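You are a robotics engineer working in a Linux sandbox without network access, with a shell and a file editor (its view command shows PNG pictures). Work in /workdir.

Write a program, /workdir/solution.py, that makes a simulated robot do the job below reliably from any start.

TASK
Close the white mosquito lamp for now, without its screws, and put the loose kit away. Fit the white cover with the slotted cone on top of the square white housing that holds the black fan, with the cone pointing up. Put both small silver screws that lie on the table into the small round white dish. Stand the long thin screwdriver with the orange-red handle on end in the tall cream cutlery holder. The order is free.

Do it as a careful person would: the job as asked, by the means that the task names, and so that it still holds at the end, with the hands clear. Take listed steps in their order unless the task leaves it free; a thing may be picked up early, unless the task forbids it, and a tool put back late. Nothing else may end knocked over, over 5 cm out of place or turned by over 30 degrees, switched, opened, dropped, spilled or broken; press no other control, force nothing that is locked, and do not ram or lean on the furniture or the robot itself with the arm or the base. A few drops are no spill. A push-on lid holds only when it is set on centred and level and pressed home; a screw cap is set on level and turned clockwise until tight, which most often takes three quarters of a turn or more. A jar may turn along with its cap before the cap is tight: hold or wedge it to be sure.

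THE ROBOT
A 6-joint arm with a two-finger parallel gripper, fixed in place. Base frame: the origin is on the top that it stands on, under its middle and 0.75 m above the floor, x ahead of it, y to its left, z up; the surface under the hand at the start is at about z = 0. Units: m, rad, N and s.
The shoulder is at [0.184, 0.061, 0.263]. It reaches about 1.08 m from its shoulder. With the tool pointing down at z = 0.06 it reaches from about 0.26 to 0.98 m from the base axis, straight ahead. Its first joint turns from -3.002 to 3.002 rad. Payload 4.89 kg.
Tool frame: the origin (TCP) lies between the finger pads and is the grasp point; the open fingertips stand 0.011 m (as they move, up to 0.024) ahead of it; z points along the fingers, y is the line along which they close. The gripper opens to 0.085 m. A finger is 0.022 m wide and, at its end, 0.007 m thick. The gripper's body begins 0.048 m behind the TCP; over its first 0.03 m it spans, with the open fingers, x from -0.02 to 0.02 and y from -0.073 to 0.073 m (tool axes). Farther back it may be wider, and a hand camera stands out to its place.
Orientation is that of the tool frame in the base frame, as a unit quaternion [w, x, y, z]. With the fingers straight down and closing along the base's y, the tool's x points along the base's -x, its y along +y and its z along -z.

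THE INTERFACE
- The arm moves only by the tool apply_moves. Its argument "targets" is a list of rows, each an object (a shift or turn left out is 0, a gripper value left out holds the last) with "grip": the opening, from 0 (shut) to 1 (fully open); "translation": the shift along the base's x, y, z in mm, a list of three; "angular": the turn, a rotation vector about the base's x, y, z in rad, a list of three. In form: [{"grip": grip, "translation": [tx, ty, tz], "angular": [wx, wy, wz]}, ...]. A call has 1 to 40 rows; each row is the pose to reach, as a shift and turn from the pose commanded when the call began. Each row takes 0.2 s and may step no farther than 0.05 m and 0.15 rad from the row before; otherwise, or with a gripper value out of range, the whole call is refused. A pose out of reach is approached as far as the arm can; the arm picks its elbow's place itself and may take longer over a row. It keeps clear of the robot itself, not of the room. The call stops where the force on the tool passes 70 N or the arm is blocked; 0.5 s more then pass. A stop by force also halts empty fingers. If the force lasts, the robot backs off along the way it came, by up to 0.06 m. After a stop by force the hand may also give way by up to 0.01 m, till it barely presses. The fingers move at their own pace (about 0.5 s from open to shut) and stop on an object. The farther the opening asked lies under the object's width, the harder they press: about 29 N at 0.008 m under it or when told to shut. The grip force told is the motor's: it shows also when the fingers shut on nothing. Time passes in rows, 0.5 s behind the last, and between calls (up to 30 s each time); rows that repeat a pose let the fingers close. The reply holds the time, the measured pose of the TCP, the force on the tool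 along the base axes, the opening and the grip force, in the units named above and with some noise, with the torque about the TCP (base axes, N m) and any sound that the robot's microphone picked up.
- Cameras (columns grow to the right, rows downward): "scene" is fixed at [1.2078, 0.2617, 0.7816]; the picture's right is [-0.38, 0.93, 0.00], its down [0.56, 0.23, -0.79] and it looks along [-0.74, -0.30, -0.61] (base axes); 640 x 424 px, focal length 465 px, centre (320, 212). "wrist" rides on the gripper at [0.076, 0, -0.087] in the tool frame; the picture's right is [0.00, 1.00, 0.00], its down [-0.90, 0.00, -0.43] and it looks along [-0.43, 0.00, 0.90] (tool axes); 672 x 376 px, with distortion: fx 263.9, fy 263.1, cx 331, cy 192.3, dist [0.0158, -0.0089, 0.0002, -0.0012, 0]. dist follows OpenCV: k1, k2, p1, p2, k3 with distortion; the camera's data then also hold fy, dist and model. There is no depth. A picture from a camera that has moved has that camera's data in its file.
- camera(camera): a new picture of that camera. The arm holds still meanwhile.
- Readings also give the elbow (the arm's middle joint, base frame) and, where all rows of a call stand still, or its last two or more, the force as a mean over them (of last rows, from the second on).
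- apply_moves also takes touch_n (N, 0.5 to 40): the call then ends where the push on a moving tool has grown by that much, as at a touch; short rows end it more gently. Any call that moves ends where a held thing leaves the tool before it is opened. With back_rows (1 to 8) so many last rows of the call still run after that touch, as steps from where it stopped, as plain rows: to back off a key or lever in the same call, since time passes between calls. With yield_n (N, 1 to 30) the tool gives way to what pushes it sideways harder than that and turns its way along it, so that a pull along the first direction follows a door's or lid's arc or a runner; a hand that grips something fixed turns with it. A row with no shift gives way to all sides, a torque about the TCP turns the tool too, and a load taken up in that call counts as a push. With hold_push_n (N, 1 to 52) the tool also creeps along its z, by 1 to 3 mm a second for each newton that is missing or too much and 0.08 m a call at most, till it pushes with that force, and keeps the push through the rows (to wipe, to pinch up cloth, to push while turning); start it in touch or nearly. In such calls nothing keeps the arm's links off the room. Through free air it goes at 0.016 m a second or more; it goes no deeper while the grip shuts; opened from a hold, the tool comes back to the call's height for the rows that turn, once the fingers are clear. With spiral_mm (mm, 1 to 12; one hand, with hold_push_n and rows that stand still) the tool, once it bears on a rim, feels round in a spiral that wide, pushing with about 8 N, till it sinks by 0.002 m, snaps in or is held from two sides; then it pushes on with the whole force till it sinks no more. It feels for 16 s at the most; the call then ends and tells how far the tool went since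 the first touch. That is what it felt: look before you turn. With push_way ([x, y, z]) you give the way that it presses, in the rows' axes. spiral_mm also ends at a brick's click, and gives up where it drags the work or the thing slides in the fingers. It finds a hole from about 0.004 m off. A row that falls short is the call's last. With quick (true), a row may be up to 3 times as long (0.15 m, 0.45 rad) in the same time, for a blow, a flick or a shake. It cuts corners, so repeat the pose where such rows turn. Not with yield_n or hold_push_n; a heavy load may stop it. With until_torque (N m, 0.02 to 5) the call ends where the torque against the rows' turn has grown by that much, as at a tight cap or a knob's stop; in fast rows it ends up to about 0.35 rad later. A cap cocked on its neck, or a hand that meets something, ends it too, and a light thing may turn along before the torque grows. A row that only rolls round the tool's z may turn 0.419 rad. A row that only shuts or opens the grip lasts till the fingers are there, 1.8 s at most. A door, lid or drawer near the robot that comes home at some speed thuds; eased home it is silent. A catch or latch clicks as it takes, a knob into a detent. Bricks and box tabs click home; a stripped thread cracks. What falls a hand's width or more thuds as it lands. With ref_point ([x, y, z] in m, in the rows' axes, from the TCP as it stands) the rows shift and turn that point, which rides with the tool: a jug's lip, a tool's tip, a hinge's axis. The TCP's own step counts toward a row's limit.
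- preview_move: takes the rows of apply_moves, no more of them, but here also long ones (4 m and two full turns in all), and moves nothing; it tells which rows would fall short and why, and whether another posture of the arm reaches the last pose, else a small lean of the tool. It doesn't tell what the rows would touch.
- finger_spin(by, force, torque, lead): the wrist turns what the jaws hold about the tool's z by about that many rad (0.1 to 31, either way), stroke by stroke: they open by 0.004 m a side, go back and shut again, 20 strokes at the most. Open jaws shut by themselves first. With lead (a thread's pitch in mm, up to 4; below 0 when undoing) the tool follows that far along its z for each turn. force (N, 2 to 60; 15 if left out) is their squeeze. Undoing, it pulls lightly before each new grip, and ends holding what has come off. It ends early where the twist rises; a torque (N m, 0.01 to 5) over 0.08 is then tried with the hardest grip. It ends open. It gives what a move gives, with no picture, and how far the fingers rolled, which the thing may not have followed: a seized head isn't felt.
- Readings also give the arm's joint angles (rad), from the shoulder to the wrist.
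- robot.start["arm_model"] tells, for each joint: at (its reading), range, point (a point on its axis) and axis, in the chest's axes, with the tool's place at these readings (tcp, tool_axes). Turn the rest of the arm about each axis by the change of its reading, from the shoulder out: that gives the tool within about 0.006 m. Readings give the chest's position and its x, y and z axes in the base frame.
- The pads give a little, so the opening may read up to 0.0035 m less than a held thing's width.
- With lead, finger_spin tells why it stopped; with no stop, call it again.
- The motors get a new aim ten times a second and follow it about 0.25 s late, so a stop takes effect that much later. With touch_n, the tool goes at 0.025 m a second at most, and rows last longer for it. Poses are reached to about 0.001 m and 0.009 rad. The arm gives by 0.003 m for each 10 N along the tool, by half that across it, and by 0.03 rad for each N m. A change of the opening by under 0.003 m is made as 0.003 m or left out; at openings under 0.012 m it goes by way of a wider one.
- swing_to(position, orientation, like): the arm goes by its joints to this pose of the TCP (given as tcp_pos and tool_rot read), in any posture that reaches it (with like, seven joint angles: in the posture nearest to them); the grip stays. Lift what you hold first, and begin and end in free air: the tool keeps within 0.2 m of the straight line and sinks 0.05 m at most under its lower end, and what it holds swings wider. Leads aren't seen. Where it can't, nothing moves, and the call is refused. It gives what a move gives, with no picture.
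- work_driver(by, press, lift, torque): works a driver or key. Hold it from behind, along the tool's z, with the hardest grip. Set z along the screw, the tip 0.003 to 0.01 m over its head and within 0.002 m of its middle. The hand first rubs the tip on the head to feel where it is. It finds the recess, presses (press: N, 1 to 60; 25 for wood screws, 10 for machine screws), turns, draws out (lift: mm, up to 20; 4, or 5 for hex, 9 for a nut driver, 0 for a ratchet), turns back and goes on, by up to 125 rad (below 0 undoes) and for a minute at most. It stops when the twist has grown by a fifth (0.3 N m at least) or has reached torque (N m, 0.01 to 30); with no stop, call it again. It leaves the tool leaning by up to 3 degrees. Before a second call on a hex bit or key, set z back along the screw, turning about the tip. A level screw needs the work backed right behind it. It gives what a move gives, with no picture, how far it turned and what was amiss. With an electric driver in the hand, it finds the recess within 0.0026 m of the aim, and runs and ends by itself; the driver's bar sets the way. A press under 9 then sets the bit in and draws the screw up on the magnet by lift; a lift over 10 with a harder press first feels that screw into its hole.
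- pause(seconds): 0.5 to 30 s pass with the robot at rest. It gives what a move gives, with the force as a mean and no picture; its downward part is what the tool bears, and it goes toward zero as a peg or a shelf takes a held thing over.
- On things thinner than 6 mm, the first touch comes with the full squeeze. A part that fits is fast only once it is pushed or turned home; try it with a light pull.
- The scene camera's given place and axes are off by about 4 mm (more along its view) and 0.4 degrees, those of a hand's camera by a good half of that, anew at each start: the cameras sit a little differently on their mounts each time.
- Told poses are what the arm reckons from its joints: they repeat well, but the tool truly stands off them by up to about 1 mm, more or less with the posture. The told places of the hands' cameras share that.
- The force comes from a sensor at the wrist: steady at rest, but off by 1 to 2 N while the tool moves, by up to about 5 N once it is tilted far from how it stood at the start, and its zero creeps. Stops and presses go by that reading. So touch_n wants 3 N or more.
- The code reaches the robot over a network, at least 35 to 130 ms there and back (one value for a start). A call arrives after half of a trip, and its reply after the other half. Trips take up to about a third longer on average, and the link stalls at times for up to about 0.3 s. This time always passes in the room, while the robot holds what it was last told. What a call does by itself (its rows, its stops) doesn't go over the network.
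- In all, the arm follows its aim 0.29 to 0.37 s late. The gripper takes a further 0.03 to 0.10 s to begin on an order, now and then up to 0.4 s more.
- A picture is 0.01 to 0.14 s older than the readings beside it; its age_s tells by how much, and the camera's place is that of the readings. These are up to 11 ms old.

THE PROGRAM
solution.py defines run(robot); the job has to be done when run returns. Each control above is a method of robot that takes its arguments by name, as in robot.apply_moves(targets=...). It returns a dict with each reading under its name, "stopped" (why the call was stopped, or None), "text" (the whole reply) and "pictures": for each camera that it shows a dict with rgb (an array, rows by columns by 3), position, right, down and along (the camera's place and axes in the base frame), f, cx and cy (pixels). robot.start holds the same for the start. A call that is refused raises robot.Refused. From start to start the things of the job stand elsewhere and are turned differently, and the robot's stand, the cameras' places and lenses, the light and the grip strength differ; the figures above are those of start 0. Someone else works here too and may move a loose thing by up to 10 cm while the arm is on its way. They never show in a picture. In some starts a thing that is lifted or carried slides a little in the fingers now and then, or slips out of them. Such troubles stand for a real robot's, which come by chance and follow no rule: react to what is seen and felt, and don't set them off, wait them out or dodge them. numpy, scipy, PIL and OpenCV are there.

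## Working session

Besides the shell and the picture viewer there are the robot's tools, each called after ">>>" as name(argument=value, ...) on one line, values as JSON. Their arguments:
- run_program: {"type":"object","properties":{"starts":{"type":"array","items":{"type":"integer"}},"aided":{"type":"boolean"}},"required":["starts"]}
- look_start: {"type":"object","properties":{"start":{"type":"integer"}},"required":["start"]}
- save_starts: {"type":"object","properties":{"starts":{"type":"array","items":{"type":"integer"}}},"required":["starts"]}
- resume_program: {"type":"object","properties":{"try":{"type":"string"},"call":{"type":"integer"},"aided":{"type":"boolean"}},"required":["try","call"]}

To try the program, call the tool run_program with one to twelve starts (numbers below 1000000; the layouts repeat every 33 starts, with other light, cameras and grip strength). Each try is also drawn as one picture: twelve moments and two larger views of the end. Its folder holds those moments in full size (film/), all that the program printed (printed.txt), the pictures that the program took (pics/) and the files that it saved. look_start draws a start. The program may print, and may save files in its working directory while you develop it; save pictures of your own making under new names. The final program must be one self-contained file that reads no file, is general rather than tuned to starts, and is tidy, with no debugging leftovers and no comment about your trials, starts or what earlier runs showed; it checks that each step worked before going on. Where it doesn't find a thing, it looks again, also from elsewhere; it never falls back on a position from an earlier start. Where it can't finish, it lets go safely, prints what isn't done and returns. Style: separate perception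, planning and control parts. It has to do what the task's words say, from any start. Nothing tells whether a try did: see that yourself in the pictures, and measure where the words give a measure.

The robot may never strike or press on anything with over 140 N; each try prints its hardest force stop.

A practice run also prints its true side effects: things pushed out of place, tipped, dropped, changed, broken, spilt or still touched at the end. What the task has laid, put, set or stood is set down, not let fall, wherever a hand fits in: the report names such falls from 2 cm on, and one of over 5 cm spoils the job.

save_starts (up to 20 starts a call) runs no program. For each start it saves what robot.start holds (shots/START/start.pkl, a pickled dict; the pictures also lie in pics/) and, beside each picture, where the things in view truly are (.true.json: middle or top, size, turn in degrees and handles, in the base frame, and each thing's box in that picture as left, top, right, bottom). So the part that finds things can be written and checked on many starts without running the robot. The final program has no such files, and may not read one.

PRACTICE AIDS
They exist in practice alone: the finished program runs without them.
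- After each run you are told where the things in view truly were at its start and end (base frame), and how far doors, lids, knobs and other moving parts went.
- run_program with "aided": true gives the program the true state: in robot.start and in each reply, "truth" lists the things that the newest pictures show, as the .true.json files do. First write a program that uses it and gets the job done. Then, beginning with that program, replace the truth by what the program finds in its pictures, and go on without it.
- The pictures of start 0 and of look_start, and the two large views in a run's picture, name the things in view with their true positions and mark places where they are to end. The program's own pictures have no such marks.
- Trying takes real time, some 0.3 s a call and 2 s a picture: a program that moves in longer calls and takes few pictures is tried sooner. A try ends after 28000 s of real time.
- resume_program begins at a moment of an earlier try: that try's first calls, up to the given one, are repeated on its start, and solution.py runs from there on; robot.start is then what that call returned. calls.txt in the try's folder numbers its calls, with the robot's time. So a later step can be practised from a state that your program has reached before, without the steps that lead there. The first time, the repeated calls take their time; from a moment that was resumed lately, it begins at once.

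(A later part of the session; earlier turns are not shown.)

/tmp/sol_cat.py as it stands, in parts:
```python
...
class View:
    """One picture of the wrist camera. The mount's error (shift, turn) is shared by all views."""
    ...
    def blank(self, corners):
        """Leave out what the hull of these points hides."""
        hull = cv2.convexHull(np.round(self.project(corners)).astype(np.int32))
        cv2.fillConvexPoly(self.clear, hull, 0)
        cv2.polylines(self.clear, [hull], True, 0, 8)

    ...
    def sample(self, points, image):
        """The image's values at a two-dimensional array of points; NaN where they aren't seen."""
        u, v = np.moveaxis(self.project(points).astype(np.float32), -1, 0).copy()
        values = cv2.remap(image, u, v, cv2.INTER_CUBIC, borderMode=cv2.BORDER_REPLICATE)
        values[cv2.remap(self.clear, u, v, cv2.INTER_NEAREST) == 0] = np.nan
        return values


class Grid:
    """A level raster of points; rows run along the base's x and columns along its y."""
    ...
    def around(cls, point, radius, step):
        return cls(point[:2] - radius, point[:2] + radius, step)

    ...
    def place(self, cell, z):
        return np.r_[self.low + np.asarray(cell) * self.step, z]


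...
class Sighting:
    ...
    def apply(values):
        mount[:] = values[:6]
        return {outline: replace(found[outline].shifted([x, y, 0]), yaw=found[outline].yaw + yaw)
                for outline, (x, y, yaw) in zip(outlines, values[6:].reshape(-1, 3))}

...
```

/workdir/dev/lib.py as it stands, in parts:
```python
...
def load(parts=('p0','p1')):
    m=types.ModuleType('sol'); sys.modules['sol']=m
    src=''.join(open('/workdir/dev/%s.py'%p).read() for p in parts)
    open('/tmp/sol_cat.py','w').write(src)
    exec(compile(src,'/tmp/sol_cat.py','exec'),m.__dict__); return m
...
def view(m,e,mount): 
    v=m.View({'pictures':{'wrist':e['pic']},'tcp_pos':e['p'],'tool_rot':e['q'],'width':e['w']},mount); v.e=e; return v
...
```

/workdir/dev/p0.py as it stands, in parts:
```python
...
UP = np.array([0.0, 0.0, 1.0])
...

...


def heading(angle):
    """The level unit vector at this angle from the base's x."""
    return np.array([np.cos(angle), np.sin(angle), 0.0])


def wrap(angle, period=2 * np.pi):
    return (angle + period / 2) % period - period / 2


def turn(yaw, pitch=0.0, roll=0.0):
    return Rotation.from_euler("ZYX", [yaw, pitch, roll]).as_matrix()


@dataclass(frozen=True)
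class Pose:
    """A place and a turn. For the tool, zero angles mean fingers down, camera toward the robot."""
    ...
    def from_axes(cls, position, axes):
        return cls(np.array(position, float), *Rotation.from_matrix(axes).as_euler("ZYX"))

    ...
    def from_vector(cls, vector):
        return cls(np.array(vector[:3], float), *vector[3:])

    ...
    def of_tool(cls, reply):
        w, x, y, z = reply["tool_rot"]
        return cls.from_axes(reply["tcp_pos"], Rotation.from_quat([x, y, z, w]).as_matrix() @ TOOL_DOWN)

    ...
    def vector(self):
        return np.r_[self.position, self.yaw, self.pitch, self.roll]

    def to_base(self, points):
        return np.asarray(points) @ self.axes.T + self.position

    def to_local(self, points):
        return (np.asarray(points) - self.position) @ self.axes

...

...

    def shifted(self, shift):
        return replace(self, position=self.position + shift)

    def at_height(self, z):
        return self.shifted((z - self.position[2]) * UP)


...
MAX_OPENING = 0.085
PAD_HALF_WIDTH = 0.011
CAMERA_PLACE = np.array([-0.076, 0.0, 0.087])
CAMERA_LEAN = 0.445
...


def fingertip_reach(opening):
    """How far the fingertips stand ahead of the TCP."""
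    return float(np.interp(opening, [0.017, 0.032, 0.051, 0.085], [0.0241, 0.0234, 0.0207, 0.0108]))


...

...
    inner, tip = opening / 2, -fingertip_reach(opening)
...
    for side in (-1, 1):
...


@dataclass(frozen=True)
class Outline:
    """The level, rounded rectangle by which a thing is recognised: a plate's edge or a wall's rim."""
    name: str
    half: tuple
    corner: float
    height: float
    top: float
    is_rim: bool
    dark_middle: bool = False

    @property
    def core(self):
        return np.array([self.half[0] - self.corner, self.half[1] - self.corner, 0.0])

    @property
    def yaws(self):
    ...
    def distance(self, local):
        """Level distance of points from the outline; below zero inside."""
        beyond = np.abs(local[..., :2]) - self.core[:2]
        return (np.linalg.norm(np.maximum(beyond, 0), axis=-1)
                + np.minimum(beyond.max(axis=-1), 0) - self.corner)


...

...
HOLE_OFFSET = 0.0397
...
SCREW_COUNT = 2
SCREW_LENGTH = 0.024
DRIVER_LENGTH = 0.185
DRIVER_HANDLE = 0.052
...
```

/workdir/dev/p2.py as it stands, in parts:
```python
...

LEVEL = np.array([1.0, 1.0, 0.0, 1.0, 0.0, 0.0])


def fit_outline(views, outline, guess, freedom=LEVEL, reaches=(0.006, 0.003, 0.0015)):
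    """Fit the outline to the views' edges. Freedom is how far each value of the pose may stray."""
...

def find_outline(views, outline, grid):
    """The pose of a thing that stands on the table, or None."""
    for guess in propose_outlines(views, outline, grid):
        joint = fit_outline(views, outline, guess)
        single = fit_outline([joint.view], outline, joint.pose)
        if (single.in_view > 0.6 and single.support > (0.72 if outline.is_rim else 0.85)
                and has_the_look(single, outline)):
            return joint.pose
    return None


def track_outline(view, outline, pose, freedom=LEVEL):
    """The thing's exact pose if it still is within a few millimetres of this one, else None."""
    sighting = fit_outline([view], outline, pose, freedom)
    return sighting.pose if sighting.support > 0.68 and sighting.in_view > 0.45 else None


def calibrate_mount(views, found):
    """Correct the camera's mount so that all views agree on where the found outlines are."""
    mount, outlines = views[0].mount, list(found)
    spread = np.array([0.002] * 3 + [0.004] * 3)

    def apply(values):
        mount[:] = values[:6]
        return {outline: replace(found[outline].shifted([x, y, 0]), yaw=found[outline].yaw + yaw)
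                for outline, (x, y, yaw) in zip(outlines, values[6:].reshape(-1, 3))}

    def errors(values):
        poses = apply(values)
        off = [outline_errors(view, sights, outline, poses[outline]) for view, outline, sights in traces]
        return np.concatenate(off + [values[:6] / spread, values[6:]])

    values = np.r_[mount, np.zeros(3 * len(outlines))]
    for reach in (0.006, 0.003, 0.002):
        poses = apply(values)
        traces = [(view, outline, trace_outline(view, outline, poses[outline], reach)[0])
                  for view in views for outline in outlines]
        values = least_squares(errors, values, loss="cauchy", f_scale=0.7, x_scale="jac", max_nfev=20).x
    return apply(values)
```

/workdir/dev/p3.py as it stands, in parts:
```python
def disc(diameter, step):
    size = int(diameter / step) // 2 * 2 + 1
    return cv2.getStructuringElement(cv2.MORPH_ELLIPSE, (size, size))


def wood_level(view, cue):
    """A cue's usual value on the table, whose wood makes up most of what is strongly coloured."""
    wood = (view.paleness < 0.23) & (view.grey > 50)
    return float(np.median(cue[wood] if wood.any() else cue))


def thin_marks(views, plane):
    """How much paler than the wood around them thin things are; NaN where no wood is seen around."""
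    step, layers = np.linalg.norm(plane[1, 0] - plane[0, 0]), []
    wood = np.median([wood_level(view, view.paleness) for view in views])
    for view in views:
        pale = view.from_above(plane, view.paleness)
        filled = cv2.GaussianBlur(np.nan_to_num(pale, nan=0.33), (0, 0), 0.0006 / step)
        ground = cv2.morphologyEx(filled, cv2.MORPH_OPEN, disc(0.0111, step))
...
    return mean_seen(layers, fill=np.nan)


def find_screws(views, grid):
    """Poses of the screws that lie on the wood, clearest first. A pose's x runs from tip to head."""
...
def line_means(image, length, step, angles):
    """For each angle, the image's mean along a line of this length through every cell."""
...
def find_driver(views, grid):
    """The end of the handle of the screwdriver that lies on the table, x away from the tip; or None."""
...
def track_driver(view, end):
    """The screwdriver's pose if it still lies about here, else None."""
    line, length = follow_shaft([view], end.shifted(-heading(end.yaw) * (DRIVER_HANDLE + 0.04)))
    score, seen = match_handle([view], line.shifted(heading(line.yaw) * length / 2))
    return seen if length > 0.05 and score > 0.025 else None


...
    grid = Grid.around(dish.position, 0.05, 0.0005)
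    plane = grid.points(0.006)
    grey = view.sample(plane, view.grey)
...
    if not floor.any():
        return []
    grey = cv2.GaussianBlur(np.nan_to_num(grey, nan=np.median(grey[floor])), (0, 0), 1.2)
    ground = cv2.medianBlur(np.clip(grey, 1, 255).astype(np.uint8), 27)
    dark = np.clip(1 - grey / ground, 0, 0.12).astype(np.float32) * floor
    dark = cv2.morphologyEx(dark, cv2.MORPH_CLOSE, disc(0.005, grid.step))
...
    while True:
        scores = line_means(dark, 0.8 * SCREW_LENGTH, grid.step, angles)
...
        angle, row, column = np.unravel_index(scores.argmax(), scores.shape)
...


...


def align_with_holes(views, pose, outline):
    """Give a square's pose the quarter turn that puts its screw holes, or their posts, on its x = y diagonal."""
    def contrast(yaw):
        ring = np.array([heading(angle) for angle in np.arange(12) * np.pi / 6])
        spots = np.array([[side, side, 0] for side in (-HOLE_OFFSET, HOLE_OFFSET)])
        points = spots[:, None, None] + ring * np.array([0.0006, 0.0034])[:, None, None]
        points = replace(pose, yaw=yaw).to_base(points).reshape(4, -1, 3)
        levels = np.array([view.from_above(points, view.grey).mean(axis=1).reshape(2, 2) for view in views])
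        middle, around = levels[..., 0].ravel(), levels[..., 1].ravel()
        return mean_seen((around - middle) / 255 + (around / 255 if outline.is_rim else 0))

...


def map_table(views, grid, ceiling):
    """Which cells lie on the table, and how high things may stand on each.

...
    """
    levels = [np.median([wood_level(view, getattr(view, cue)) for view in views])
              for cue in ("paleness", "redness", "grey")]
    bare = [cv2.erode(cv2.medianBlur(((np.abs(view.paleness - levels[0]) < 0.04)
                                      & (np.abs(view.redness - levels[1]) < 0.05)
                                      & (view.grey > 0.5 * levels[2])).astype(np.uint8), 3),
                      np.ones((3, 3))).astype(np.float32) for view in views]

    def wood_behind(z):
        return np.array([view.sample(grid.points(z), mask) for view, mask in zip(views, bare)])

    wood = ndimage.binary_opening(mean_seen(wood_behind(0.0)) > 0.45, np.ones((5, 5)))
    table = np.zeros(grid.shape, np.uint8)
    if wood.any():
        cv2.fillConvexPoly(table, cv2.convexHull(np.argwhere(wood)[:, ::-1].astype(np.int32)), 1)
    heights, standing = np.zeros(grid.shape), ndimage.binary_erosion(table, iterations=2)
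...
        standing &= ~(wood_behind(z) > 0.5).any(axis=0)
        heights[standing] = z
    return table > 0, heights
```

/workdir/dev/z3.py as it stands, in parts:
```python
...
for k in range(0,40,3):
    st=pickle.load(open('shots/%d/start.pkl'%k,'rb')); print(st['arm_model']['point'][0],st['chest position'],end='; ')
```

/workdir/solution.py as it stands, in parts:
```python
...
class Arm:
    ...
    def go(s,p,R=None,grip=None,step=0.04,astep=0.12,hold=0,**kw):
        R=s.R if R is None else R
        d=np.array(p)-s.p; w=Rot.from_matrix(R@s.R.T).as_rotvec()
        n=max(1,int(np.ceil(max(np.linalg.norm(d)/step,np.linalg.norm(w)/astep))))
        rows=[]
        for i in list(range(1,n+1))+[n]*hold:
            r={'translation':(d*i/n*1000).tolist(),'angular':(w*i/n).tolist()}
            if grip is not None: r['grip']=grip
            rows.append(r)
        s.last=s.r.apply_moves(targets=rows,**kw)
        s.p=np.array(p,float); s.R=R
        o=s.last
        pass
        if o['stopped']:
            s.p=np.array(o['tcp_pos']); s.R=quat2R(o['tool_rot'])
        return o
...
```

```bash
cd /workdir; python3 - <<'E'
s=open('dev/p3.py').read()
s=s.replace('''        layers.append(np.where(np.isfinite(pale) & (ground < wood + 0.075), filled - ground, np.nan))
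''','''        is_grey = view.sample(plane, view.redness) < wood_level(view, view.redness) + 0.015
        layers.append(np.where(np.isfinite(pale) & (ground < wood + 0.075), (filled - ground) * is_grey, np.nan))
''')
i=s.index('def count_screws_in'); j=s.index('def align_with_holes')
s=s[:i]+'''def screws_in_dish(view, dish):
    """The places of the screws that show as dark strokes on the dish's floor."""
    grid = Grid.around(dish.position, 0.05, 0.0005)
    plane = grid.points(0.006)
    grey = view.sample(plane, view.grey)
    floor = np.isfinite(grey) & (np.linalg.norm((plane - dish.position)[..., :2], axis=-1) < 0.031)
    if not floor.any():
        return []
    grey = cv2.GaussianBlur(np.nan_to_num(grey, nan=np.median(grey[floor])), (0, 0), 1.2)
    ground = cv2.medianBlur(np.clip(grey, 1, 255).astype(np.uint8), 27)
    dark = np.clip(1 - grey / ground, 0, 0.12).astype(np.float32) * floor
    dark = cv2.morphologyEx(dark, cv2.MORPH_CLOSE, disc(0.005, grid.step))
    angles, places = np.radians(np.arange(0, 180, 10)), []
    while True:
        scores = line_means(dark, 0.8 * SCREW_LENGTH, grid.step, angles)
        if scores.max() < 0.075:
            return places
        angle, row, column = np.unravel_index(scores.argmax(), scores.shape)
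        places.append(grid.place((row, column), 0))
        local = np.abs(Pose(places[-1], angles[angle]).to_local(plane))
        dark[(local[..., 0] < 0.75 * SCREW_LENGTH) & (local[..., 1] < 0.008)] = 0


def handle_shows_in(view, holder):
    """Whether a solid patch of orange or red shows through the holder's mouth."""
    grid = Grid.around(holder.position, 0.06, 0.001)
    plane = grid.points(holder.position[2])
    coloured = (view.sample(plane, view.redness) > 0.08) & (HOLDER.distance(holder.to_local(plane)) < -0.002)
    return ndimage.binary_opening(coloured, disc(0.007, grid.step)).sum() * grid.step ** 2 > 6e-5


'''+s[j:]
s=s.replace("    print('%.2f/%.2f' % (first, second), end=' ')\n","")
s=s.replace('''    first, second = contrast(pose.yaw), contrast(pose.yaw + np.pi / 2)
    return replace(pose, yaw=pose.yaw + (np.pi / 2 if second > first else 0))''','''    return replace(pose, yaw=max((pose.yaw, pose.yaw + np.pi / 2), key=contrast))''')
s=s.replace("else 0), fill=np.nan)","else 0))")
s=s.replace('''    for z in np.arange(grid.step, ceiling, grid.step):
        standing &=''','''    for layer, z in enumerate(np.arange(grid.step, ceiling, grid.step)):
        if layer % 5 == 4:
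            standing = ndimage.binary_dilation(standing) & (table > 0)
        standing &=''')
s=s.replace('''    Wherever a view sees bare wood, the whole line of sight is free.
''','''    Wherever a view sees bare wood, the whole line of sight is free. Things may bulge a little.
''')
open('dev/p3.py','w').write(s)

s=open('dev/p0.py').read()
i=s.index('COVER = Outline')
s=s[:i]+'''COVER = Outline("cover", (0.0485, 0.0485), 0.0176, 0.0084, top=0.055, is_rim=False)
HOUSING = Outline("housing", (0.0475, 0.0475), 0.0163, 0.0799, top=0.082, is_rim=True, dark_middle=True)
HOLDER = Outline("holder", (0.0453, 0.0423), 0.0153, 0.1791, top=0.207, is_rim=True)
DISH = Outline("dish", (0.0505, 0.0505), 0.0505, 0.0218, top=0.023, is_rim=False)
OUTLINES = (COVER, HOUSING, HOLDER, DISH)

COVER_LIP = 0.006
COVER_SEATED = HOUSING.height - COVER_LIP + COVER.height
HOLE_OFFSET = 0.0397
KNOB_WIDTH = 0.032
HOLDER_FLOOR = 0.022
DISH_FLOOR = 0.004
SCREW_COUNT = 2
SCREW_LENGTH = 0.024
DRIVER_LENGTH = 0.185
DRIVER_HANDLE = 0.052
DRIVER_AXIS_HEIGHT = 0.008
'''
s=s.replace("    height: float\n","    height: float\n    top: float\n")
s=s.replace('''BASE_AXIS = np.array([0.06, 0.0, 0.0])
''','''WRIST_BACK = 0.242
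WRIST_AHEAD = 0.1
WRIST_ASIDE = 0.133
''')
s=s.replace('''@dataclass(frozen=True)
class Outline''','''def hand_balls(opening):
    """Balls (x, y, z, radius) that together fill the hand, its camera and the wrist."""
    inner, tip = opening / 2, -fingertip_reach(opening)
    balls = [(0, 0, z, 0.042) for z in np.arange(0.12, 0.25, 0.03)]
    balls += [(-0.08, 0, 0.096, 0.023), (-0.05, 0, 0.118, 0.012), (0.043, 0, 0.092, 0.021), (0.043, 0, 0.112, 0.021)]
    for side in (-1, 1):
        balls += [(x, side * (inner + 0.005), tip + z, 0.006) for x in (-0.006, 0.006) for z in (0.006, 0.018, 0.03)]
        balls += [(0, side * y, z, 0.012) for y, z in np.linspace((inner + 0.012, tip + 0.044),
                                                                  (0.051 + inner / 4, 0.066), 4)]
        balls += [(0, side * 0.02, 0.075, 0.027), (0, side * (0.035 + inner / 1.6), 0.082, 0.012)]
    return np.array(balls)


@dataclass(frozen=True)
class Outline''')
s=s.replace('''def heading(angle):''','''class Trouble(Exception):
    """A step did not work out."""


def heading(angle):''')
s=s.replace('''    def shifted(self, shift):''','''    def compose(self, local):
        """The pose in the base frame of one that is given in this pose's axes."""
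        return Pose.from_axes(self.to_base(local.position), self.axes @ local.axes)

    def relate(self, other):
        """Another pose in this pose's axes."""
        return Pose.from_axes(self.to_local(other.position), self.axes.T @ other.axes)

    def shifted(self, shift):''')
open('dev/p0.py','w').write(s)
E
cat > dev/p4.py <<'E'


# ----------------------------------------------------------------------------------------------
# Planning
# ----------------------------------------------------------------------------------------------

CLUTTER_CEILING = 0.25
WANTED_CLEARANCE = 0.03
NO_LOAD = np.zeros((0, 4))


def place_balls(vectors, balls):
    """The balls' middles in the base frame, for each of the tool's pose vectors."""
    axes = Rotation.from_euler("ZYX", vectors[:, 3:]).as_matrix()
    return np.einsum("pij,bj->pbi", axes, balls[:, :3]) + vectors[:, None, :3]


def interpolate(waypoints, step, angle_step):
    """Pose vectors along straight legs, without the first waypoint."""
    legs = []
    for start, end in zip(waypoints, waypoints[1:]):
        change = np.asarray(end) - start
        count = max(np.linalg.norm(change[:3]) / step, np.linalg.norm(change[3:]) / angle_step, 1)
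        legs.append(np.linspace(start, end, int(np.ceil(count)) + 1)[1:])
    return legs


class Room:
    """What the arm has to mind: the table, the clutter on it, the job's things and its own reach."""

    def __init__(self, shoulder, grid, table, heights, things, driver):
        self.shoulder, self.grid, self.things = shoulder, grid, things
        self.table_margin = ndimage.distance_transform_edt(table) * grid.step
        plane, clutter = grid.points(0.0), np.where(heights > 0.011, heights, 0)
        for outline, pose in things.items():
            clutter[outline.distance(pose.to_local(plane)) < 0.02 + outline.top / 12] = 0
        if driver is not None:
            local = driver.to_local(plane)
            clutter[(np.abs(local[..., 0] + DRIVER_HANDLE / 2) < 0.04) & (np.abs(local[..., 1]) < 0.016)] = 0
        levels = np.arange(0, CLUTTER_CEILING + 2 * WANTED_CLEARANCE, grid.step)
        self.distances = (ndimage.distance_transform_edt(levels >= clutter[..., None]) - 0.5) * grid.step

    def look_up(self, field, points):
        cells = (points - np.r_[self.grid.low, 0]) / self.grid.step
        return ndimage.map_coordinates(field, np.moveaxis(cells, -1, 0)[:field.ndim], order=1, mode="nearest")

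    def free_around(self, points, ignore=()):
        """The distance from points to the nearest thing on the table."""
        free = self.look_up(self.distances, points)
        for outline, pose in self.things.items():
            if outline not in ignore:
                local = pose.to_local(points)
                beyond = np.stack([outline.distance(local) - 0.002, local[..., 2] + outline.height - outline.top])
                free = np.minimum(free, np.linalg.norm(np.maximum(beyond, 0), axis=0) + np.minimum(beyond.max(axis=0), 0))
        return free

    def clearance(self, vectors, balls, ignore=()):
        return (self.free_around(place_balls(vectors, balls), ignore) - balls[:, 3]).min(axis=1)

    def can_reach(self, vectors):
        """Whether the arm reaches the poses with some stretch and some roll of the wrist to spare."""
        back = Rotation.from_euler("ZYX", vectors[:, 3:]).apply(UP)
        wrist = vectors[:, :3] + WRIST_BACK * back - self.shoulder
        radius = np.maximum(np.linalg.norm(wrist[:, :2], axis=1), WRIST_ASIDE)
        bearing = np.arctan2(wrist[:, 1], wrist[:, 0]) - np.arcsin(WRIST_ASIDE / radius)
        left = np.c_[-np.sin(bearing), np.cos(bearing), np.zeros(len(bearing))]
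        ahead = np.cross(left, back)
        ahead /= np.linalg.norm(ahead, axis=1, keepdims=True)
        stretch = np.linalg.norm(wrist - WRIST_ASIDE * left - WRIST_AHEAD * ahead, axis=1)
        return ((0.25 < stretch) & (stretch < 0.8) & (np.abs(vectors[:, 3]) < 3.0)
                & (np.abs(bearing - vectors[:, 3]) < 2.8))

    def crowding(self, pose, balls, ignore=()):
        """A cost for how close the hand comes to things at a pose; infinite where it can't be."""
        vectors = pose.vector[None]
        clearance = self.clearance(vectors, balls, ignore)[0]
        if clearance < -0.004 or not self.can_reach(vectors)[0]:
            return np.inf
        return 2 * (max(WANTED_CLEARANCE - clearance, 0) / WANTED_CLEARANCE) ** 2


def cheapest(options, what):
    """The best of (cost, choice) pairs."""
    cost, choice = min(options, key=lambda option: option[0], default=(np.inf, None))
    if not np.isfinite(cost):
        raise Trouble(f"there is no room to {what}")
    return choice


def route_options(start, goal):
    """Routes by way of two points: raised, set aside, and with the turn made early or late."""
    change = goal - start
    aside = heading(np.arctan2(change[1], change[0]) + np.pi / 2)[:2]
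    for rise, offset, travel, turned in product(
            (0, 0.02, 0.05, 0.09, 0.14, 0.2, 0.3), (0, 0.03, -0.03, 0.06, -0.06, 0.1, -0.1),
            ((0, 1), (0.25, 0.75), (0, 0.5), (0.5, 1)), ((0, 1), (0, 0), (1, 1), (0.5, 1))):
        height = max(start[2], goal[2]) + rise
        if height < 0.5 or rise == 0:
            yield np.array([start] + [np.r_[start[:2] + far * change[:2] + offset * aside, height,
                                            start[3:] + share * change[3:]]
                                      for far, share in zip(travel, turned)] + [goal])


def plan_route(room, start, goals, opening, load=NO_LOAD):
    """The waypoints of a short, clear route to one of the goals. A load is kept low and over the table."""
    balls = np.vstack([hand_balls(opening), load])
    least = min(0.003, room.clearance(start.vector[None], balls)[0] - 0.002)

    def rough_cost(route):
        legs = np.diff(route, axis=0)
        lengths = np.hypot(np.linalg.norm(legs[:, :3], axis=1), 0.06 * np.linalg.norm(legs[:, 3:], axis=1))
        return lengths @ (1 + (8 if len(load) else 0) * (route[1:, 2] + route[:-1, 2]) / 2)

    def hazard(route):
        vectors = np.vstack(interpolate(route, 0.01, 0.08))
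        clearance = room.clearance(vectors, balls)
        lowest = (place_balls(vectors, balls)[..., 2] - balls[:, 3]).min(axis=1)
        if clearance.min() < least or lowest.min() < 0.005 or not room.can_reach(vectors[len(vectors) // 10:]).all():
            return np.inf
        cost = 60 * np.sum(np.maximum(WANTED_CLEARANCE - clearance, 0) ** 2)
        if len(load):
            margin = room.look_up(room.table_margin, place_balls(vectors, load).mean(axis=1))
            cost += 6 * np.sum(np.maximum(0.08 - margin, 0) ** 2)
        return cost

    routes = [route for goal in goals if np.isfinite(room.crowding(goal, balls))
              for route in route_options(start.vector, goal.vector)]
    costs = [rough_cost(route) for route in routes]
    best = (np.inf, None)
    for index in np.argsort(costs, kind="stable"):
        if costs[index] >= best[0]:
            break
        best = min(best, (costs[index] + hazard(routes[index]), routes[index]), key=lambda option: option[0])
    return cheapest([best], "move there")


def plan_viewpoint(room, target, height, yaw, balls):
    """A tool pose from which the camera looks steeply down on a point, clear of the fingers."""
    options = []
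    for stretch, change in product((1, 1.25, 1.6, 2, 2.6), np.arange(-7, 8) * 0.4):
        facing = wrap(yaw + change)
        camera = target + (UP - 0.22 * heading(facing)) * height * stretch
        pose = Pose(camera - turn(facing) @ CAMERA_PLACE, facing)
        sight = room.free_around(np.linspace(target + 0.3 * (camera - target), camera, 12)).min()
        options.append((room.crowding(pose, balls) + 0.3 * abs(change) + 1.5 * (stretch - 1) + (sight < 0.005), pose))
    return cheapest(options, "look")


def survey_poses(shoulder, again):
    """Tool poses from which the camera sees all the table within reach, well above all on it."""
    bearings = np.linspace(-0.88, 0.88, 5) if again % 2 else np.linspace(-0.69, 0.69, 4)
    rows = [(0.42, 0.0, bearings), (0.6, 0.6, bearings[::-1])]
    return [Pose(shoulder * [1, 1, 0] + radius * heading(bearing) + (0.43 if again % 2 else 0.45) * UP
                 - turn(bearing, pitch) @ CAMERA_PLACE, bearing, pitch)
            for radius, pitch, row in rows for bearing in row]


SCREW_OPENING = 0.017
DRIVER_OPENING = 0.03
COVER_OPENING = 0.054


def plan_screw_grasp(room, screw):
    """Fingertips on the table, either side of the screw; leaning or skewed only where room is short."""
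    balls, options = hand_balls(SCREW_OPENING), []
    tips = np.array([0, 0, -fingertip_reach(SCREW_OPENING)])
    for flip, skew, roll in product((0, np.pi), (0, 0.2, -0.2, 0.4, -0.4), (0, 0.12, -0.12)):
        yaw = wrap(screw.yaw + flip + skew)
        pose = Pose(screw.at_height(0.016 * abs(roll)).position - turn(yaw, 0, roll) @ tips, yaw, 0, roll)
        options.append((room.crowding(pose, balls) + 0.1 * abs(yaw) + 4 * abs(skew) + 12 * abs(roll), pose))
    return cheapest(options, "grip the screw")


def screw_spots(dish, taken):
    """Tool poses that lay a held screw on the dish's floor, away from those that are there."""
    ring = [dish.at_height(DISH_FLOOR).position + 0.011 * heading(angle) for angle in np.arange(8) * np.pi / 4]
    spot = max(ring, key=lambda point: min((np.linalg.norm(point - other) for other in taken), default=0))
    return [Pose(spot + fingertip_reach(0) * UP, yaw) for yaw in np.arange(-3, 4) * 0.85]


def plan_driver_grasp(room, end):
    """A slanted grip on the handle's end, from which the hand can also stand the screwdriver up."""
    balls, options = hand_balls(DRIVER_OPENING), []
    for side, slant in product((1, -1), np.radians([40, 35, 30, 25])):
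        yaw, pitch = wrap(end.yaw + (side < 0) * np.pi), side * slant
        corner = np.array([side * PAD_HALF_WIDTH, 0, -fingertip_reach(DRIVER_OPENING)])
        pose = Pose(end.to_base([-0.018, 0, 0]) - turn(yaw, pitch) @ corner, yaw, pitch)
        if room.can_reach(pose.shifted(0.06 * UP).vector[None])[0]:
            options.append((room.crowding(pose, balls) - slant + (side < 0), pose))
    return cheapest(options, "grip the screwdriver")


def driver_balls(held):
    """The balls of a screwdriver whose handle's end has this pose in the hand."""
    along = np.linspace(0.006, DRIVER_LENGTH - 0.003, 14)
    return np.c_[held.to_base(np.outer(-along, [1, 0, 0])), np.where(along < DRIVER_HANDLE, 0.009, 0.003)]


def plan_driver_stand(room, holder, held):
    """The tool pose that stands the screwdriver on the holder's floor, its handle leaning to a wall."""
    lean, tip = np.radians(9), held.to_base([-DRIVER_LENGTH, 0, 0])
    axis = held.axes[:, 0]
    side, options = np.sign(axis[0]), []
    pitch = side * lean - np.arctan2(axis[0], axis[2])
    for yaw in wrap(holder.yaw + np.array([0, np.pi])):
        foot = holder.at_height(HOLDER_FLOOR).position + side * 0.006 * heading(yaw)
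        pose = Pose(foot - turn(yaw, pitch) @ tip, yaw, pitch)
        if room.can_reach(pose.shifted(HOLDER.top * UP).vector[None])[0]:
            options.append((room.crowding(pose, hand_balls(DRIVER_OPENING), ignore=[HOLDER]), pose))
    return cheapest(options, "stand the screwdriver up")


def cover_balls(held):
    """The balls of a cover that has this pose in the hand."""
    points, normals = COVER.points(20)
    points = np.vstack([points - 0.004 * normals, points / 2]) - 0.004 * UP
    return np.c_[held.to_base(points), np.full(len(points), 0.004)]


def seat_pose(housing, held, near_yaw):
    """The tool pose that seats a held cover with its holes over the housing's posts."""
    yaw = housing.yaw + np.pi * np.round((near_yaw + held.yaw - housing.yaw) / np.pi)
    return Pose(housing.at_height(COVER_SEATED).position, yaw).compose(held.relate(Pose(np.zeros(3))))


def poses_beside(seat):
    """Poses from which the camera sees the housing next to the held cover."""
    return [seat.shifted(0.03 * UP + side * 0.135 * heading(seat.yaw + np.pi / 2)) for side in (-1, 1)]


def plan_cover_grasp(room, cover, housing):
    """A grip on the knob from above, and the tool's yaw at which the cover is then to be seated."""
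    knob = cover.to_base([0, 0, COVER.top - COVER.height + 0.016])
    balls, options = hand_balls(COVER_OPENING), []
    for yaw in np.arange(-14, 15) * 0.2:
        grasp = Pose(knob, yaw)
        held, cost = grasp.relate(cover), room.crowding(grasp, balls, ignore=[COVER])
        loaded = np.vstack([hand_balls(KNOB_WIDTH), cover_balls(held)])
        for seat in (seat_pose(housing, held, near) for near in (-np.pi / 2, np.pi / 2)):
            beside = min(room.crowding(pose, loaded, ignore=[COVER])
                         + 3 * np.linalg.norm(pose.position - knob)
                         + 15 * max(0.08 - room.look_up(room.table_margin, pose.position[None])[0], 0)
                         for pose in poses_beside(seat))
            options.append((cost + beside + room.crowding(seat, balls, ignore=[COVER, HOUSING])
                            + 0.1 * abs(yaw - seat.yaw) + 0.05 * abs(yaw), (grasp, seat.yaw)))
    return cheapest(options, "grip the cover")
E
```

```text
(no output)
```

```bash
cd /workdir; python3 - <<'E'
s=open('dev/p2.py').read()
s=s.replace('''def find_outline(views, outline, grid):
    """The pose of a thing that stands on the table, or None."""''','''def find_outline(views, outline, grid, freedom=LEVEL):
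    """The pose of a thing anywhere on the grid, or None."""''')
s=s.replace("joint = fit_outline(views, outline, guess)","joint = fit_outline(views, outline, guess, freedom)")
s=s.replace("single = fit_outline([joint.view], outline, joint.pose)","single = fit_outline([joint.view], outline, joint.pose, freedom)")
s=s.replace('''LEVEL = np.array([1.0, 1.0, 0.0, 1.0, 0.0, 0.0])
''','''LEVEL = np.array([1.0, 1.0, 0.0, 1.0, 0.0, 0.0])
PERCHED = np.array([1.0, 1.0, 0.005, 1.0, 0.05, 0.05])
''')
s=s.replace('''def track_outline(view, outline, pose, freedom=LEVEL):''','''def track_outline(view, outline, pose, freedom=LEVEL, in_view=0.45):''').replace("sighting.in_view > 0.45 else","sighting.in_view > in_view else")
s=s.replace('''def calibrate_mount''','''def track_held_cover(view, held):
    """The cover's exact pose in the hand. Between the pads it can slide and pitch, but not roll."""
    in_hand = view.in_hand()
    pose = track_outline(in_hand, COVER, held, np.array([0.01, 0.01, 0.002, 1.0, 0.02, 0.02]), in_view=0.3)
    return pose


def calibrate_mount''') if False else s
open('dev/p2.py','w').write(s)
E
cat > dev/p5.py <<'E'


# ----------------------------------------------------------------------------------------------
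# Control
# ----------------------------------------------------------------------------------------------

class Arm:
    """Moves, grips and pictures, each checked against the readings."""

    def __init__(self, robot):
        self.robot, self.reply = robot, robot.start
        self.mount = np.zeros(6)
        self.least_width = None
        self.sounds = []

    @property
    def pose(self):
        return Pose.of_tool(self.reply)

    @property
    def width(self):
        return self.reply["width"]

    @property
    def is_holding(self):
        return self.least_width is not None

    def note(self, reply):
        self.reply = reply
        self.sounds.append(str(reply.get("heard") or ""))
        if self.is_holding and (self.width < self.least_width or "left the tool" in (reply["stopped"] or "")):
            self.least_width = None
            raise Trouble("it slipped out of the fingers")

    def call(self, rows, **options):
        """Run rows. Gives whether they were stopped."""
        try:
            reply = self.robot.apply_moves(targets=rows, **options)
        except self.robot.Refused as refusal:
            raise Trouble(f"a move was refused: {refusal}") from refusal
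        self.note(reply)
        return bool(reply["stopped"])

    def trace(self, vectors, **options):
        """Pass through pose vectors. Gives whether the move was stopped."""
        for first in range(0, len(vectors), 25):
            here, poses = self.pose, map(Pose.from_vector, vectors[first:first + 25])
            rows = [{"translation": ((pose.position - here.position) * 1000).tolist(),
                     "angular": Rotation.from_matrix(pose.axes @ here.axes.T).as_rotvec().tolist()} for pose in poses]
            if self.call(rows, **options):
                return True
        return False

    def follow(self, waypoints):
        """Move through free air, more gently with a load, easing into each corner."""
        corners = [self.pose.vector]
        for waypoint in waypoints:
            if np.abs(waypoint - corners[-1]).max() > 1e-6:
                corners.append(waypoint)
        legs = interpolate(corners, *((0.02, 0.08) if self.is_holding else (0.035, 0.11)))
        stopped = bool(legs) and self.trace(np.vstack([np.vstack([leg, leg[-1]]) for leg in legs]))
        error = self.pose.relate(Pose.from_vector(waypoints[-1])).vector
        if stopped or np.linalg.norm(error[:3]) > 0.005 or np.linalg.norm(error[3:]) > 0.04:
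            raise Trouble("the arm did not get where it was sent")

    def move(self, pose):
        self.follow([pose.vector])

    def settle(self, pose):
        """Move, then take out what error is left."""
        for _ in range(4):
            self.move(pose)
            error = self.pose.relate(pose).vector
            if np.linalg.norm(error[:3]) < 0.0003 and np.linalg.norm(error[3:]) < 0.004:
                return

    def feel(self, goal, force, slow_over):
        """Move straight until something is touched, slowly over the last part. Gives whether it was."""
        start = self.pose.vector
        length = np.linalg.norm(goal.position - start[:3])
        brake = start + (goal.vector - start) * max(1 - slow_over / max(length, 1e-6), 0)
        vectors = np.vstack(interpolate([start, brake], 0.005, 0.02) + interpolate([brake, goal.vector], 0.0012, 0.02))
        return self.trace(vectors, touch_n=force)

    def touch_down(self, goal, tolerance, must_touch=True):
        """Go down onto a surface that is met at this pose; come back if it is met elsewhere."""
        start = self.pose
        touched = self.feel(goal.shifted(-tolerance * UP), 3.0, 2 * tolerance + 0.003)
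        if self.pose.position[2] > goal.position[2] + tolerance or (must_touch and not touched):
            self.move(start)
            raise Trouble("something is in the way" if touched else "no surface was felt")

    def set_opening(self, opening):
        self.call([{"grip": opening / MAX_OPENING}] * 3)

    def grasp(self, opening, least, most):
        """Shut the fingers and make sure that they hold something of the right width."""
        before = self.width
        self.set_opening(opening)
        if not least < self.width < most:
            self.set_opening(before)
            raise Trouble("the fingers did not close on it")
        self.least_width = least

    def release(self, opening):
        self.least_width = None
        self.set_opening(opening)

    def weight(self):
        """The downward pull on the hand at rest."""
        self.note(self.robot.pause(seconds=1.5))
        return -self.reply["mean force"][2]

    def look(self):
        self.note(self.robot.pause(seconds=0.5))
        self.note(self.robot.camera(camera="wrist"))
        return View(self.reply, self.mount)


# ----------------------------------------------------------------------------------------------
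# The job
# ----------------------------------------------------------------------------------------------

ATTEMPTS = 7
HOVER = 0.03


class Job:
    def __init__(self, robot):
        self.arm = Arm(robot)
        self.shoulder = np.array(robot.start["chest position"]) + robot.start["arm_model"]["point"][0]
        self.room, self.surveys = None, 0
        self.things = {}
        self.driver = None
        self.screw_places, self.screws_in_dish = [], []
        self.load, self.taken_from = NO_LOAD, None

    # Getting about

    def go(self, goals, opening=None):
        """Travel to the best of these poses, with the fingers set to this opening."""
        opening = self.arm.width if opening is None else opening
        widest = max(opening, self.arm.width)
        if opening < self.arm.width - 0.003:
            self.arm.set_opening(opening)
            widest = opening
        elif opening > self.arm.width + 0.003:
            widest = self.arm.width
        self.arm.follow(plan_route(self.room, self.arm.pose, goals, widest, self.load)[1:])
        if opening > self.arm.width + 0.003:
            self.arm.set_opening(opening)

    def take(self, opening, least, most, load):
        """Grip what lies between the fingers and lift it a little."""
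        self.arm.grasp(opening, least, most)
        self.load, self.taken_from = load, self.arm.pose
        self.arm.move(self.arm.pose.shifted(HOVER * UP))

    def let_go(self, opening, retreat):
        self.load = NO_LOAD
        self.arm.release(opening)
        self.arm.move(self.arm.pose.shifted(retreat))

    def recover(self):
        """Put back whatever is held and bring the hand clear."""
        try:
            if self.arm.is_holding:
                self.go([self.taken_from.shifted(HOVER * UP)])
        except Trouble as trouble:
            print(f"  setting it down where it is: {trouble}")
        try:
            if self.arm.is_holding:
                self.arm.feel(self.arm.pose.at_height(self.taken_from.position[2] - 0.005), 3.0, 0.02)
                self.let_go(self.arm.width + 0.012, HOVER * UP)
            elif self.arm.pose.position[2] < 0.1:
                self.arm.move(self.arm.pose.shifted(HOVER * UP))
        except Trouble as trouble:
            print(f"  while clearing the hand: {trouble}")
        if not self.arm.is_holding:
            self.load = NO_LOAD

    # Finding things

    def survey(self):
        """Look over the whole table from above, and note all that is found."""
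        poses, views = survey_poses(self.shoulder, self.surveys), []
        if self.room is not None:
            self.go(poses[:1], MAX_OPENING)
        for pose in poses:
            self.arm.move(pose)
            views.append(self.arm.look())
        self.surveys += 1

        def area(step):
            return Grid(self.shoulder + [0.15, -0.75, 0], self.shoulder + [0.85, 0.75, 0], step)

        found = [outline for outline in OUTLINES if self.find(outline, views, area(0.002))]
        self.driver = find_driver(views, area(0.002))
        self.room = Room(self.shoulder, area(0.005), *map_table(views, area(0.005), CLUTTER_CEILING),
                         self.things, self.driver)
        if self.surveys == 1 and found:
            self.calibrate(views, HOUSING if HOUSING in found else found[0])
        self.screw_places = [screw.position for screw in self.loose_screws(views, area(0.001))]

    def calibrate(self, views, outline):
        """Correct the camera's mount by the survey and by close views of one thing from several sides."""
        close = [self.look_at(self.things[outline].position, 0.17, yaw) for yaw in (-1.6, 0.3, 2.2)]
        self.things.update(calibrate_mount(views + close, self.things))
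        if outline is HOUSING:
            self.things[HOUSING] = align_with_holes(close, self.things[HOUSING], HOUSING)

    def find(self, outline, views, grid):
        """Seek a thing in these views and note its pose. Gives whether it was found."""
        pose = find_outline(views, outline, grid)
        if pose is None and outline is COVER and HOUSING in self.things:
            pose = find_outline(views, replace(COVER, height=COVER_SEATED + 0.003),
                                Grid.around(self.things[HOUSING].position, 0.08, 0.002), PERCHED)
        if pose is not None:
            self.things[outline] = align_with_holes(views, pose, outline) if outline in (COVER, HOUSING) else pose
        return pose is not None

    def loose_screws(self, views, grid):
        return [screw for screw in find_screws(views, grid) if self.room.is_open_table(screw.position)]

    def look_at(self, point, height, yaw):
        opening = self.arm.width if self.arm.is_holding else COVER_OPENING
        self.go([plan_viewpoint(self.room, point, height, yaw, np.vstack([hand_balls(opening), self.load]))], opening)
        return self.arm.look()

    def close_views(self, point, height, yaw=0.0):
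        """Views of a place, each from another side and from higher up than the last."""
        for change, stretch in ((0, 1), (1.5, 1.25), (-1.5, 1.6)):
            yield self.look_at(point, height * stretch, wrap(yaw + change))

    def views_of(self, outline, height, yaw=0.0):
        """Close views in which a thing was found near its last known place."""
        if outline in self.things:
            place = self.things[outline].position
            for view in self.close_views(place, height, yaw):
                if self.find(outline, [view], Grid.around(place, 0.16, 0.002)):
                    yield view

    def locate(self, outline, height, yaw=0.0):
        """A thing's present pose. If it isn't near its last known place, the table is surveyed anew."""
        if next(self.views_of(outline, height, yaw), None) is None:
            if not self.arm.is_holding:
                self.survey()
            if self.arm.is_holding or next(self.views_of(outline, height, yaw), None) is None:
                self.things.pop(outline, None) if self.arm.is_holding else None
                raise Trouble(f"the {outline.name} was not found")
        return self.things[outline]

    def known(self, outline):
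        return self.things[outline] if outline in self.things else self.locate(outline, 0.2)

    # The screwdriver

    def stand_driver(self):
        end = self.lying_driver()
        if end is not None:
            self.known(HOLDER)
            self.put_driver_in_holder(self.pick_driver(end))
        if not any(handle_shows_in(view, self.things[HOLDER]) for view in self.views_of(HOLDER, 0.19)):
            self.survey()
            raise Trouble("the screwdriver is not in the holder")

    def lying_driver(self):
        if self.driver is not None:
            middle = self.driver.to_base([-DRIVER_LENGTH / 2, 0, 0]) * [1, 1, 0]
            for view in self.close_views(middle, 0.24):
                end = find_driver([view], Grid.around(middle, 0.22, 0.002))
                if end is not None:
                    self.driver = end
                    return end
        return None

    def pick_driver(self, end):
        """Grip and lift the screwdriver. Gives the pose of its handle's end in the hand."""
        def check_place():
            seen = track_driver(self.arm.look(), end)
            if seen is None or (np.abs(end.to_local(seen.position)[:2]) > [0.007, 0.004]).any():
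                raise Trouble("the screwdriver has moved")

        grasp = plan_driver_grasp(self.room, end)
        self.go([grasp.shifted(HOVER * UP)], DRIVER_OPENING)
        check_place()
        self.arm.touch_down(grasp, 0.003, must_touch=False)
        self.arm.move(self.arm.pose.shifted(0.001 * UP))
        check_place()
        held = self.arm.pose.relate(replace(end.at_height(DRIVER_AXIS_HEIGHT), pitch=-DRIVER_DROOP))
        self.take(0.0, 0.012, 0.022, driver_balls(held))
        return held

    def put_driver_in_holder(self, held):
        for _ in range(3):
            holder = self.things[HOLDER]
            stand = plan_driver_stand(self.room, holder, held)
            self.go([stand.shifted((HOLDER.top + 0.015 - HOLDER_FLOOR) * UP)])
            self.arm.touch_down(stand.shifted((HOLDER.height + 0.012 - HOLDER_FLOOR) * UP), 0.002, must_touch=False)
            if track_outline(self.arm.look(), HOLDER, holder, in_view=0.2) is not None:
                self.arm.touch_down(stand, 0.014)
                self.let_go(DRIVER_OPENING, 0.05 * stand.axes[:, 2] + 0.02 * UP)
                self.driver = None
                return
            self.arm.move(self.arm.pose.shifted(0.04 * UP))
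            self.locate(HOLDER, 0.24)
        raise Trouble("the holder was not seen under the screwdriver")

    # The screws

    def put_screws_away(self):
        while len(self.screws_in_dish) < SCREW_COUNT:
            wanted = len(self.screws_in_dish) + 1
            screw = self.lying_screw()
            if screw is not None:
                self.known(DISH)
                self.pick_screw(screw)
                self.lay_screw_in_dish()
            for view in self.views_of(DISH, 0.13, self.arm.pose.yaw):
                seen = screws_in_dish(view, self.things[DISH])
                if len(seen) >= wanted:
                    self.screws_in_dish = seen
                    break
            else:
                self.survey()
                raise Trouble("a screw is missing from the dish")

    def lying_screw(self):
        while self.screw_places:
            place = self.screw_places.pop(0)
            for view in self.close_views(place, 0.17):
                screws = self.loose_screws([view], Grid.around(place, 0.13, 0.0006))
                if screws:
                    screws.sort(key=lambda screw: np.linalg.norm(screw.position - place))
                    self.screw_places = [screw.position for screw in screws] + [
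                        other for other in self.screw_places
                        if all(np.linalg.norm(other - screw.position) > 0.015 for screw in screws)]
                    return screws[0]
        return None

    def pick_screw(self, screw):
        grasp = plan_screw_grasp(self.room, screw)
        self.go([grasp.shifted(HOVER * UP)], SCREW_OPENING)
        self.arm.touch_down(grasp, 0.002)
        self.take(0.0, 0.0015, 0.008, np.array([[0, 0, 0.003 - fingertip_reach(0), 0.003]]))

    def lay_screw_in_dish(self):
        for _ in range(3):
            dish = self.things[DISH]
            self.go([spot.shifted(0.04 * UP) for spot in screw_spots(dish, self.screws_in_dish)])
            if track_outline(self.arm.look(), DISH, dish) is not None:
                self.arm.touch_down(self.arm.pose.shifted(-0.04 * UP), 0.004)
                self.arm.move(self.arm.pose.shifted(0.0008 * UP))
                self.let_go(0.013, 0.04 * UP)
                self.screw_places.pop(0)
                return
            self.locate(DISH, 0.17, self.arm.pose.yaw)
        raise Trouble("the dish was not seen under the screw")

    # The cover

    def close_lamp(self):
        housing, cover = self.known(HOUSING), self.locate(COVER, 0.2)
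        grasp, seat_yaw = plan_cover_grasp(self.room, cover, housing)
        held = self.pick_cover(cover, grasp)
        self.seat_cover(held, seat_yaw)
        offset = self.things[HOUSING].relate(self.locate(COVER, 0.17, seat_yaw))
        print("offset", offset)
        if np.linalg.norm(offset.position[:2]) > 0.003 or offset.position[2] > COVER.height:
            raise Trouble("the cover does not sit on the housing")

    def pick_cover(self, cover, grasp):
        """Grip and lift the cover by its knob. Gives its pose in the hand."""
        def check_place():
            seen = track_outline(self.arm.look(), COVER, cover)
            if seen is None or np.linalg.norm(seen.position - cover.position) > 0.003:
                raise Trouble("the cover has moved")

        self.go([grasp.shifted(HOVER * UP)], COVER_OPENING)
        check_place()
        self.arm.touch_down(grasp.shifted(0.002 * UP), 0.002, must_touch=False)
        check_place()
        held = self.arm.pose.relate(cover)
        self.take(0.017, 0.026, 0.036, cover_balls(held))
        return held

    def seat_cover(self, held, yaw):
        self.things.pop(COVER)
        for _ in range(3):
            self.go(poses_beside(seat_pose(self.things[HOUSING], held, yaw)))
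            view, hanging = self.arm.look(), self.arm.weight()
            cover = track_outline(view, COVER, view.tool.compose(held), IN_HAND, in_view=0.3)
            if cover is None:
                raise Trouble("the cover is not seen in the hand")
            held = view.tool.relate(cover)
            print("held", held)
            view.blank(cover.to_base(COVER.points(24)[0]))
            if not self.find(HOUSING, [view], Grid.around(self.things[HOUSING].position, 0.12, 0.002)):
                self.locate(HOUSING, 0.25, yaw)
                continue
            print("housing", self.things[HOUSING])
            seat = seat_pose(self.things[HOUSING], held, yaw)
            self.go([seat.shifted(HOVER * UP)])
            self.arm.settle(seat.shifted(0.016 * UP))
            if self.press_home(seat, hanging):
                self.things[COVER] = seat.compose(held)
                self.let_go(COVER_OPENING, HOVER * UP)
                return
            self.arm.move(seat.shifted(HOVER * UP))
        raise Trouble("the cover does not snap on")

    def press_home(self, seat, hanging):
        """Press the held cover on. Gives whether it is fast."""
        self.arm.sounds.clear()
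        self.arm.feel(seat.shifted(-0.006 * UP), 12.0, 0.02)
        print("press", self.arm.pose.relate(seat), self.arm.sounds)
        if not any("snap" in sound for sound in self.arm.sounds):
            self.arm.call([{}] * 10, hold_push_n=18.0, spiral_mm=2.0)
            print("spiral", self.arm.pose.relate(seat), self.arm.sounds, self.arm.reply["text"])
        return any("snap" in sound for sound in self.arm.sounds)

    # The whole

    def attempt(self, step):
        """Try a step until it checks out. Gives the last trouble if it never does."""
        for _ in range(ATTEMPTS):
            try:
                if self.room is None:
                    self.survey()
                step()
                return None
            except Trouble as trouble:
                last = trouble
                print(f"  {trouble}")
                self.recover()
        return last

    def withdraw(self):
        try:
            self.arm.move(self.arm.pose.at_height(max(self.arm.pose.position[2], CLUTTER_CEILING + 0.05)))
        except Trouble as trouble:
            print(f"The hand could not withdraw: {trouble}")


def run(robot):
    job = Job(robot)
    for name, step in (("stand the screwdriver in the cutlery holder", job.stand_driver),
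                       ("put both screws into the dish", job.put_screws_away),
                       ("fit the cover on the housing", job.close_lamp)):
        trouble = job.attempt(step)
        print(f"Done: {name}" if trouble is None else f"NOT done: {name} ({trouble})")
    job.withdraw()
E
python3 - <<'E'
import re
s=open('/workdir/dev/p0.py').read()
s=s.replace("DRIVER_AXIS_HEIGHT = 0.008\n","DRIVER_AXIS_HEIGHT = 0.009\nDRIVER_DROOP = 0.035\n")
open('/workdir/dev/p0.py','w').write(s)
s=open('/workdir/dev/p2.py').read()
s=s.replace("PERCHED = ","IN_HAND = np.array([1.0, 1.0, 0.002, 1.0, 0.01, 0.01])\nPERCHED = ")
open('/workdir/dev/p2.py','w').write(s)
s=open('/workdir/dev/p4.py').read()
s=s.replace('''    def clearance(self''','''    def is_open_table(self, point):
        return self.look_up(self.table_margin, point[None])[0] > 0 and self.free_around(point[None])[0] > 0.003

    def clearance(self''')
open('/workdir/dev/p4.py','w').write(s)
E
cat > dev/shim.py <<'E'


import pickle as _pk, sys as _sys, time as _time, traceback as _tb
np.set_printoptions(precision=4, suppress=True, linewidth=200)
_real_run = run
class _Log:
    def __init__(s, r):
        s.r, s.start, s.Refused, s.L = r, r.start, r.Refused, []
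    def __getattr__(s, name):
        def f(**kw):
            o = getattr(s.r, name)(**kw)
            fr = _sys._getframe(1); st = []
            while fr: st.append(fr.f_code.co_name); fr = fr.f_back
            st = st[:st.index('run')] if 'run' in st else st
            e = dict(call=name, tag='/'.join(st[::-1][1:]), p=o['tcp_pos'], q=o['tool_rot'], w=o['width'], F=o['force'], t=o['time'], stopped=o['stopped'],
                     heard=o.get('heard'), mean=o.get('mean force'), truth=o.get('truth'), text=o['text'], kw={k: v for k, v in kw.items() if k != 'targets'}, n=len(kw.get('targets', [])), cpu=_time.process_time())
            if name == 'camera': e['pic'] = o['pictures'][kw['camera']]
            s.L.append(e)
            return o
        return f
def run(robot):
    r = _Log(robot)
    try: _real_run(r)
    except Exception: _tb.print_exc(file=_sys.stdout)
    _pk.dump(r.L, open('log.pkl', 'wb'))
E
cat > dev/build.sh <<'E'
#!/bin/bash
cd /workdir; cat dev/p[0-5].py > solution.py; [ "$1" = final ] || cat dev/shim.py >> solution.py; python3 -m pyflakes solution.py 2>/dev/null; python3 -c "import solution" && wc -l solution.py; rm -rf __pycache__
E
cat > dev/show.py <<'E'
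import pickle,sys,numpy as np
from scipy.spatial.transform import Rotation as R
L=pickle.load(open('/workdir/runs/%s/log.pkl'%sys.argv[1],'rb'))
a,b=(int(sys.argv[2]),int(sys.argv[3])) if len(sys.argv)>3 else (0,len(L))
for i,e in enumerate(L):
    if not a<=i<b or e['call']=='pause' and not 'weight' in e['tag']: continue
    w,x,y,z=e['q']; ang=R.from_matrix(R.from_quat([x,y,z,w]).as_matrix()@np.diag([-1.,1,-1])).as_euler('ZYX',degrees=True)
    print(i,'%.0f'%e['t'],'/'.join(t[:9] for t in e['tag'].split('/') if t not in('follow','trace','call','<genexpr>','close_views'))[-46:],e['n'] or e['call'][:3],'%.4f %.4f %.4f'%tuple(e['p']),'%.0f %.0f'%tuple(ang[:2]),'w%.1f'%(e['w']*1e3),'Fz%.1f'%e['F'][2],(e['stopped'] or '')[8:40],e['heard'] or '')
E
chmod +x dev/build.sh; dev/build.sh
```

```text
1364 solution.py
```

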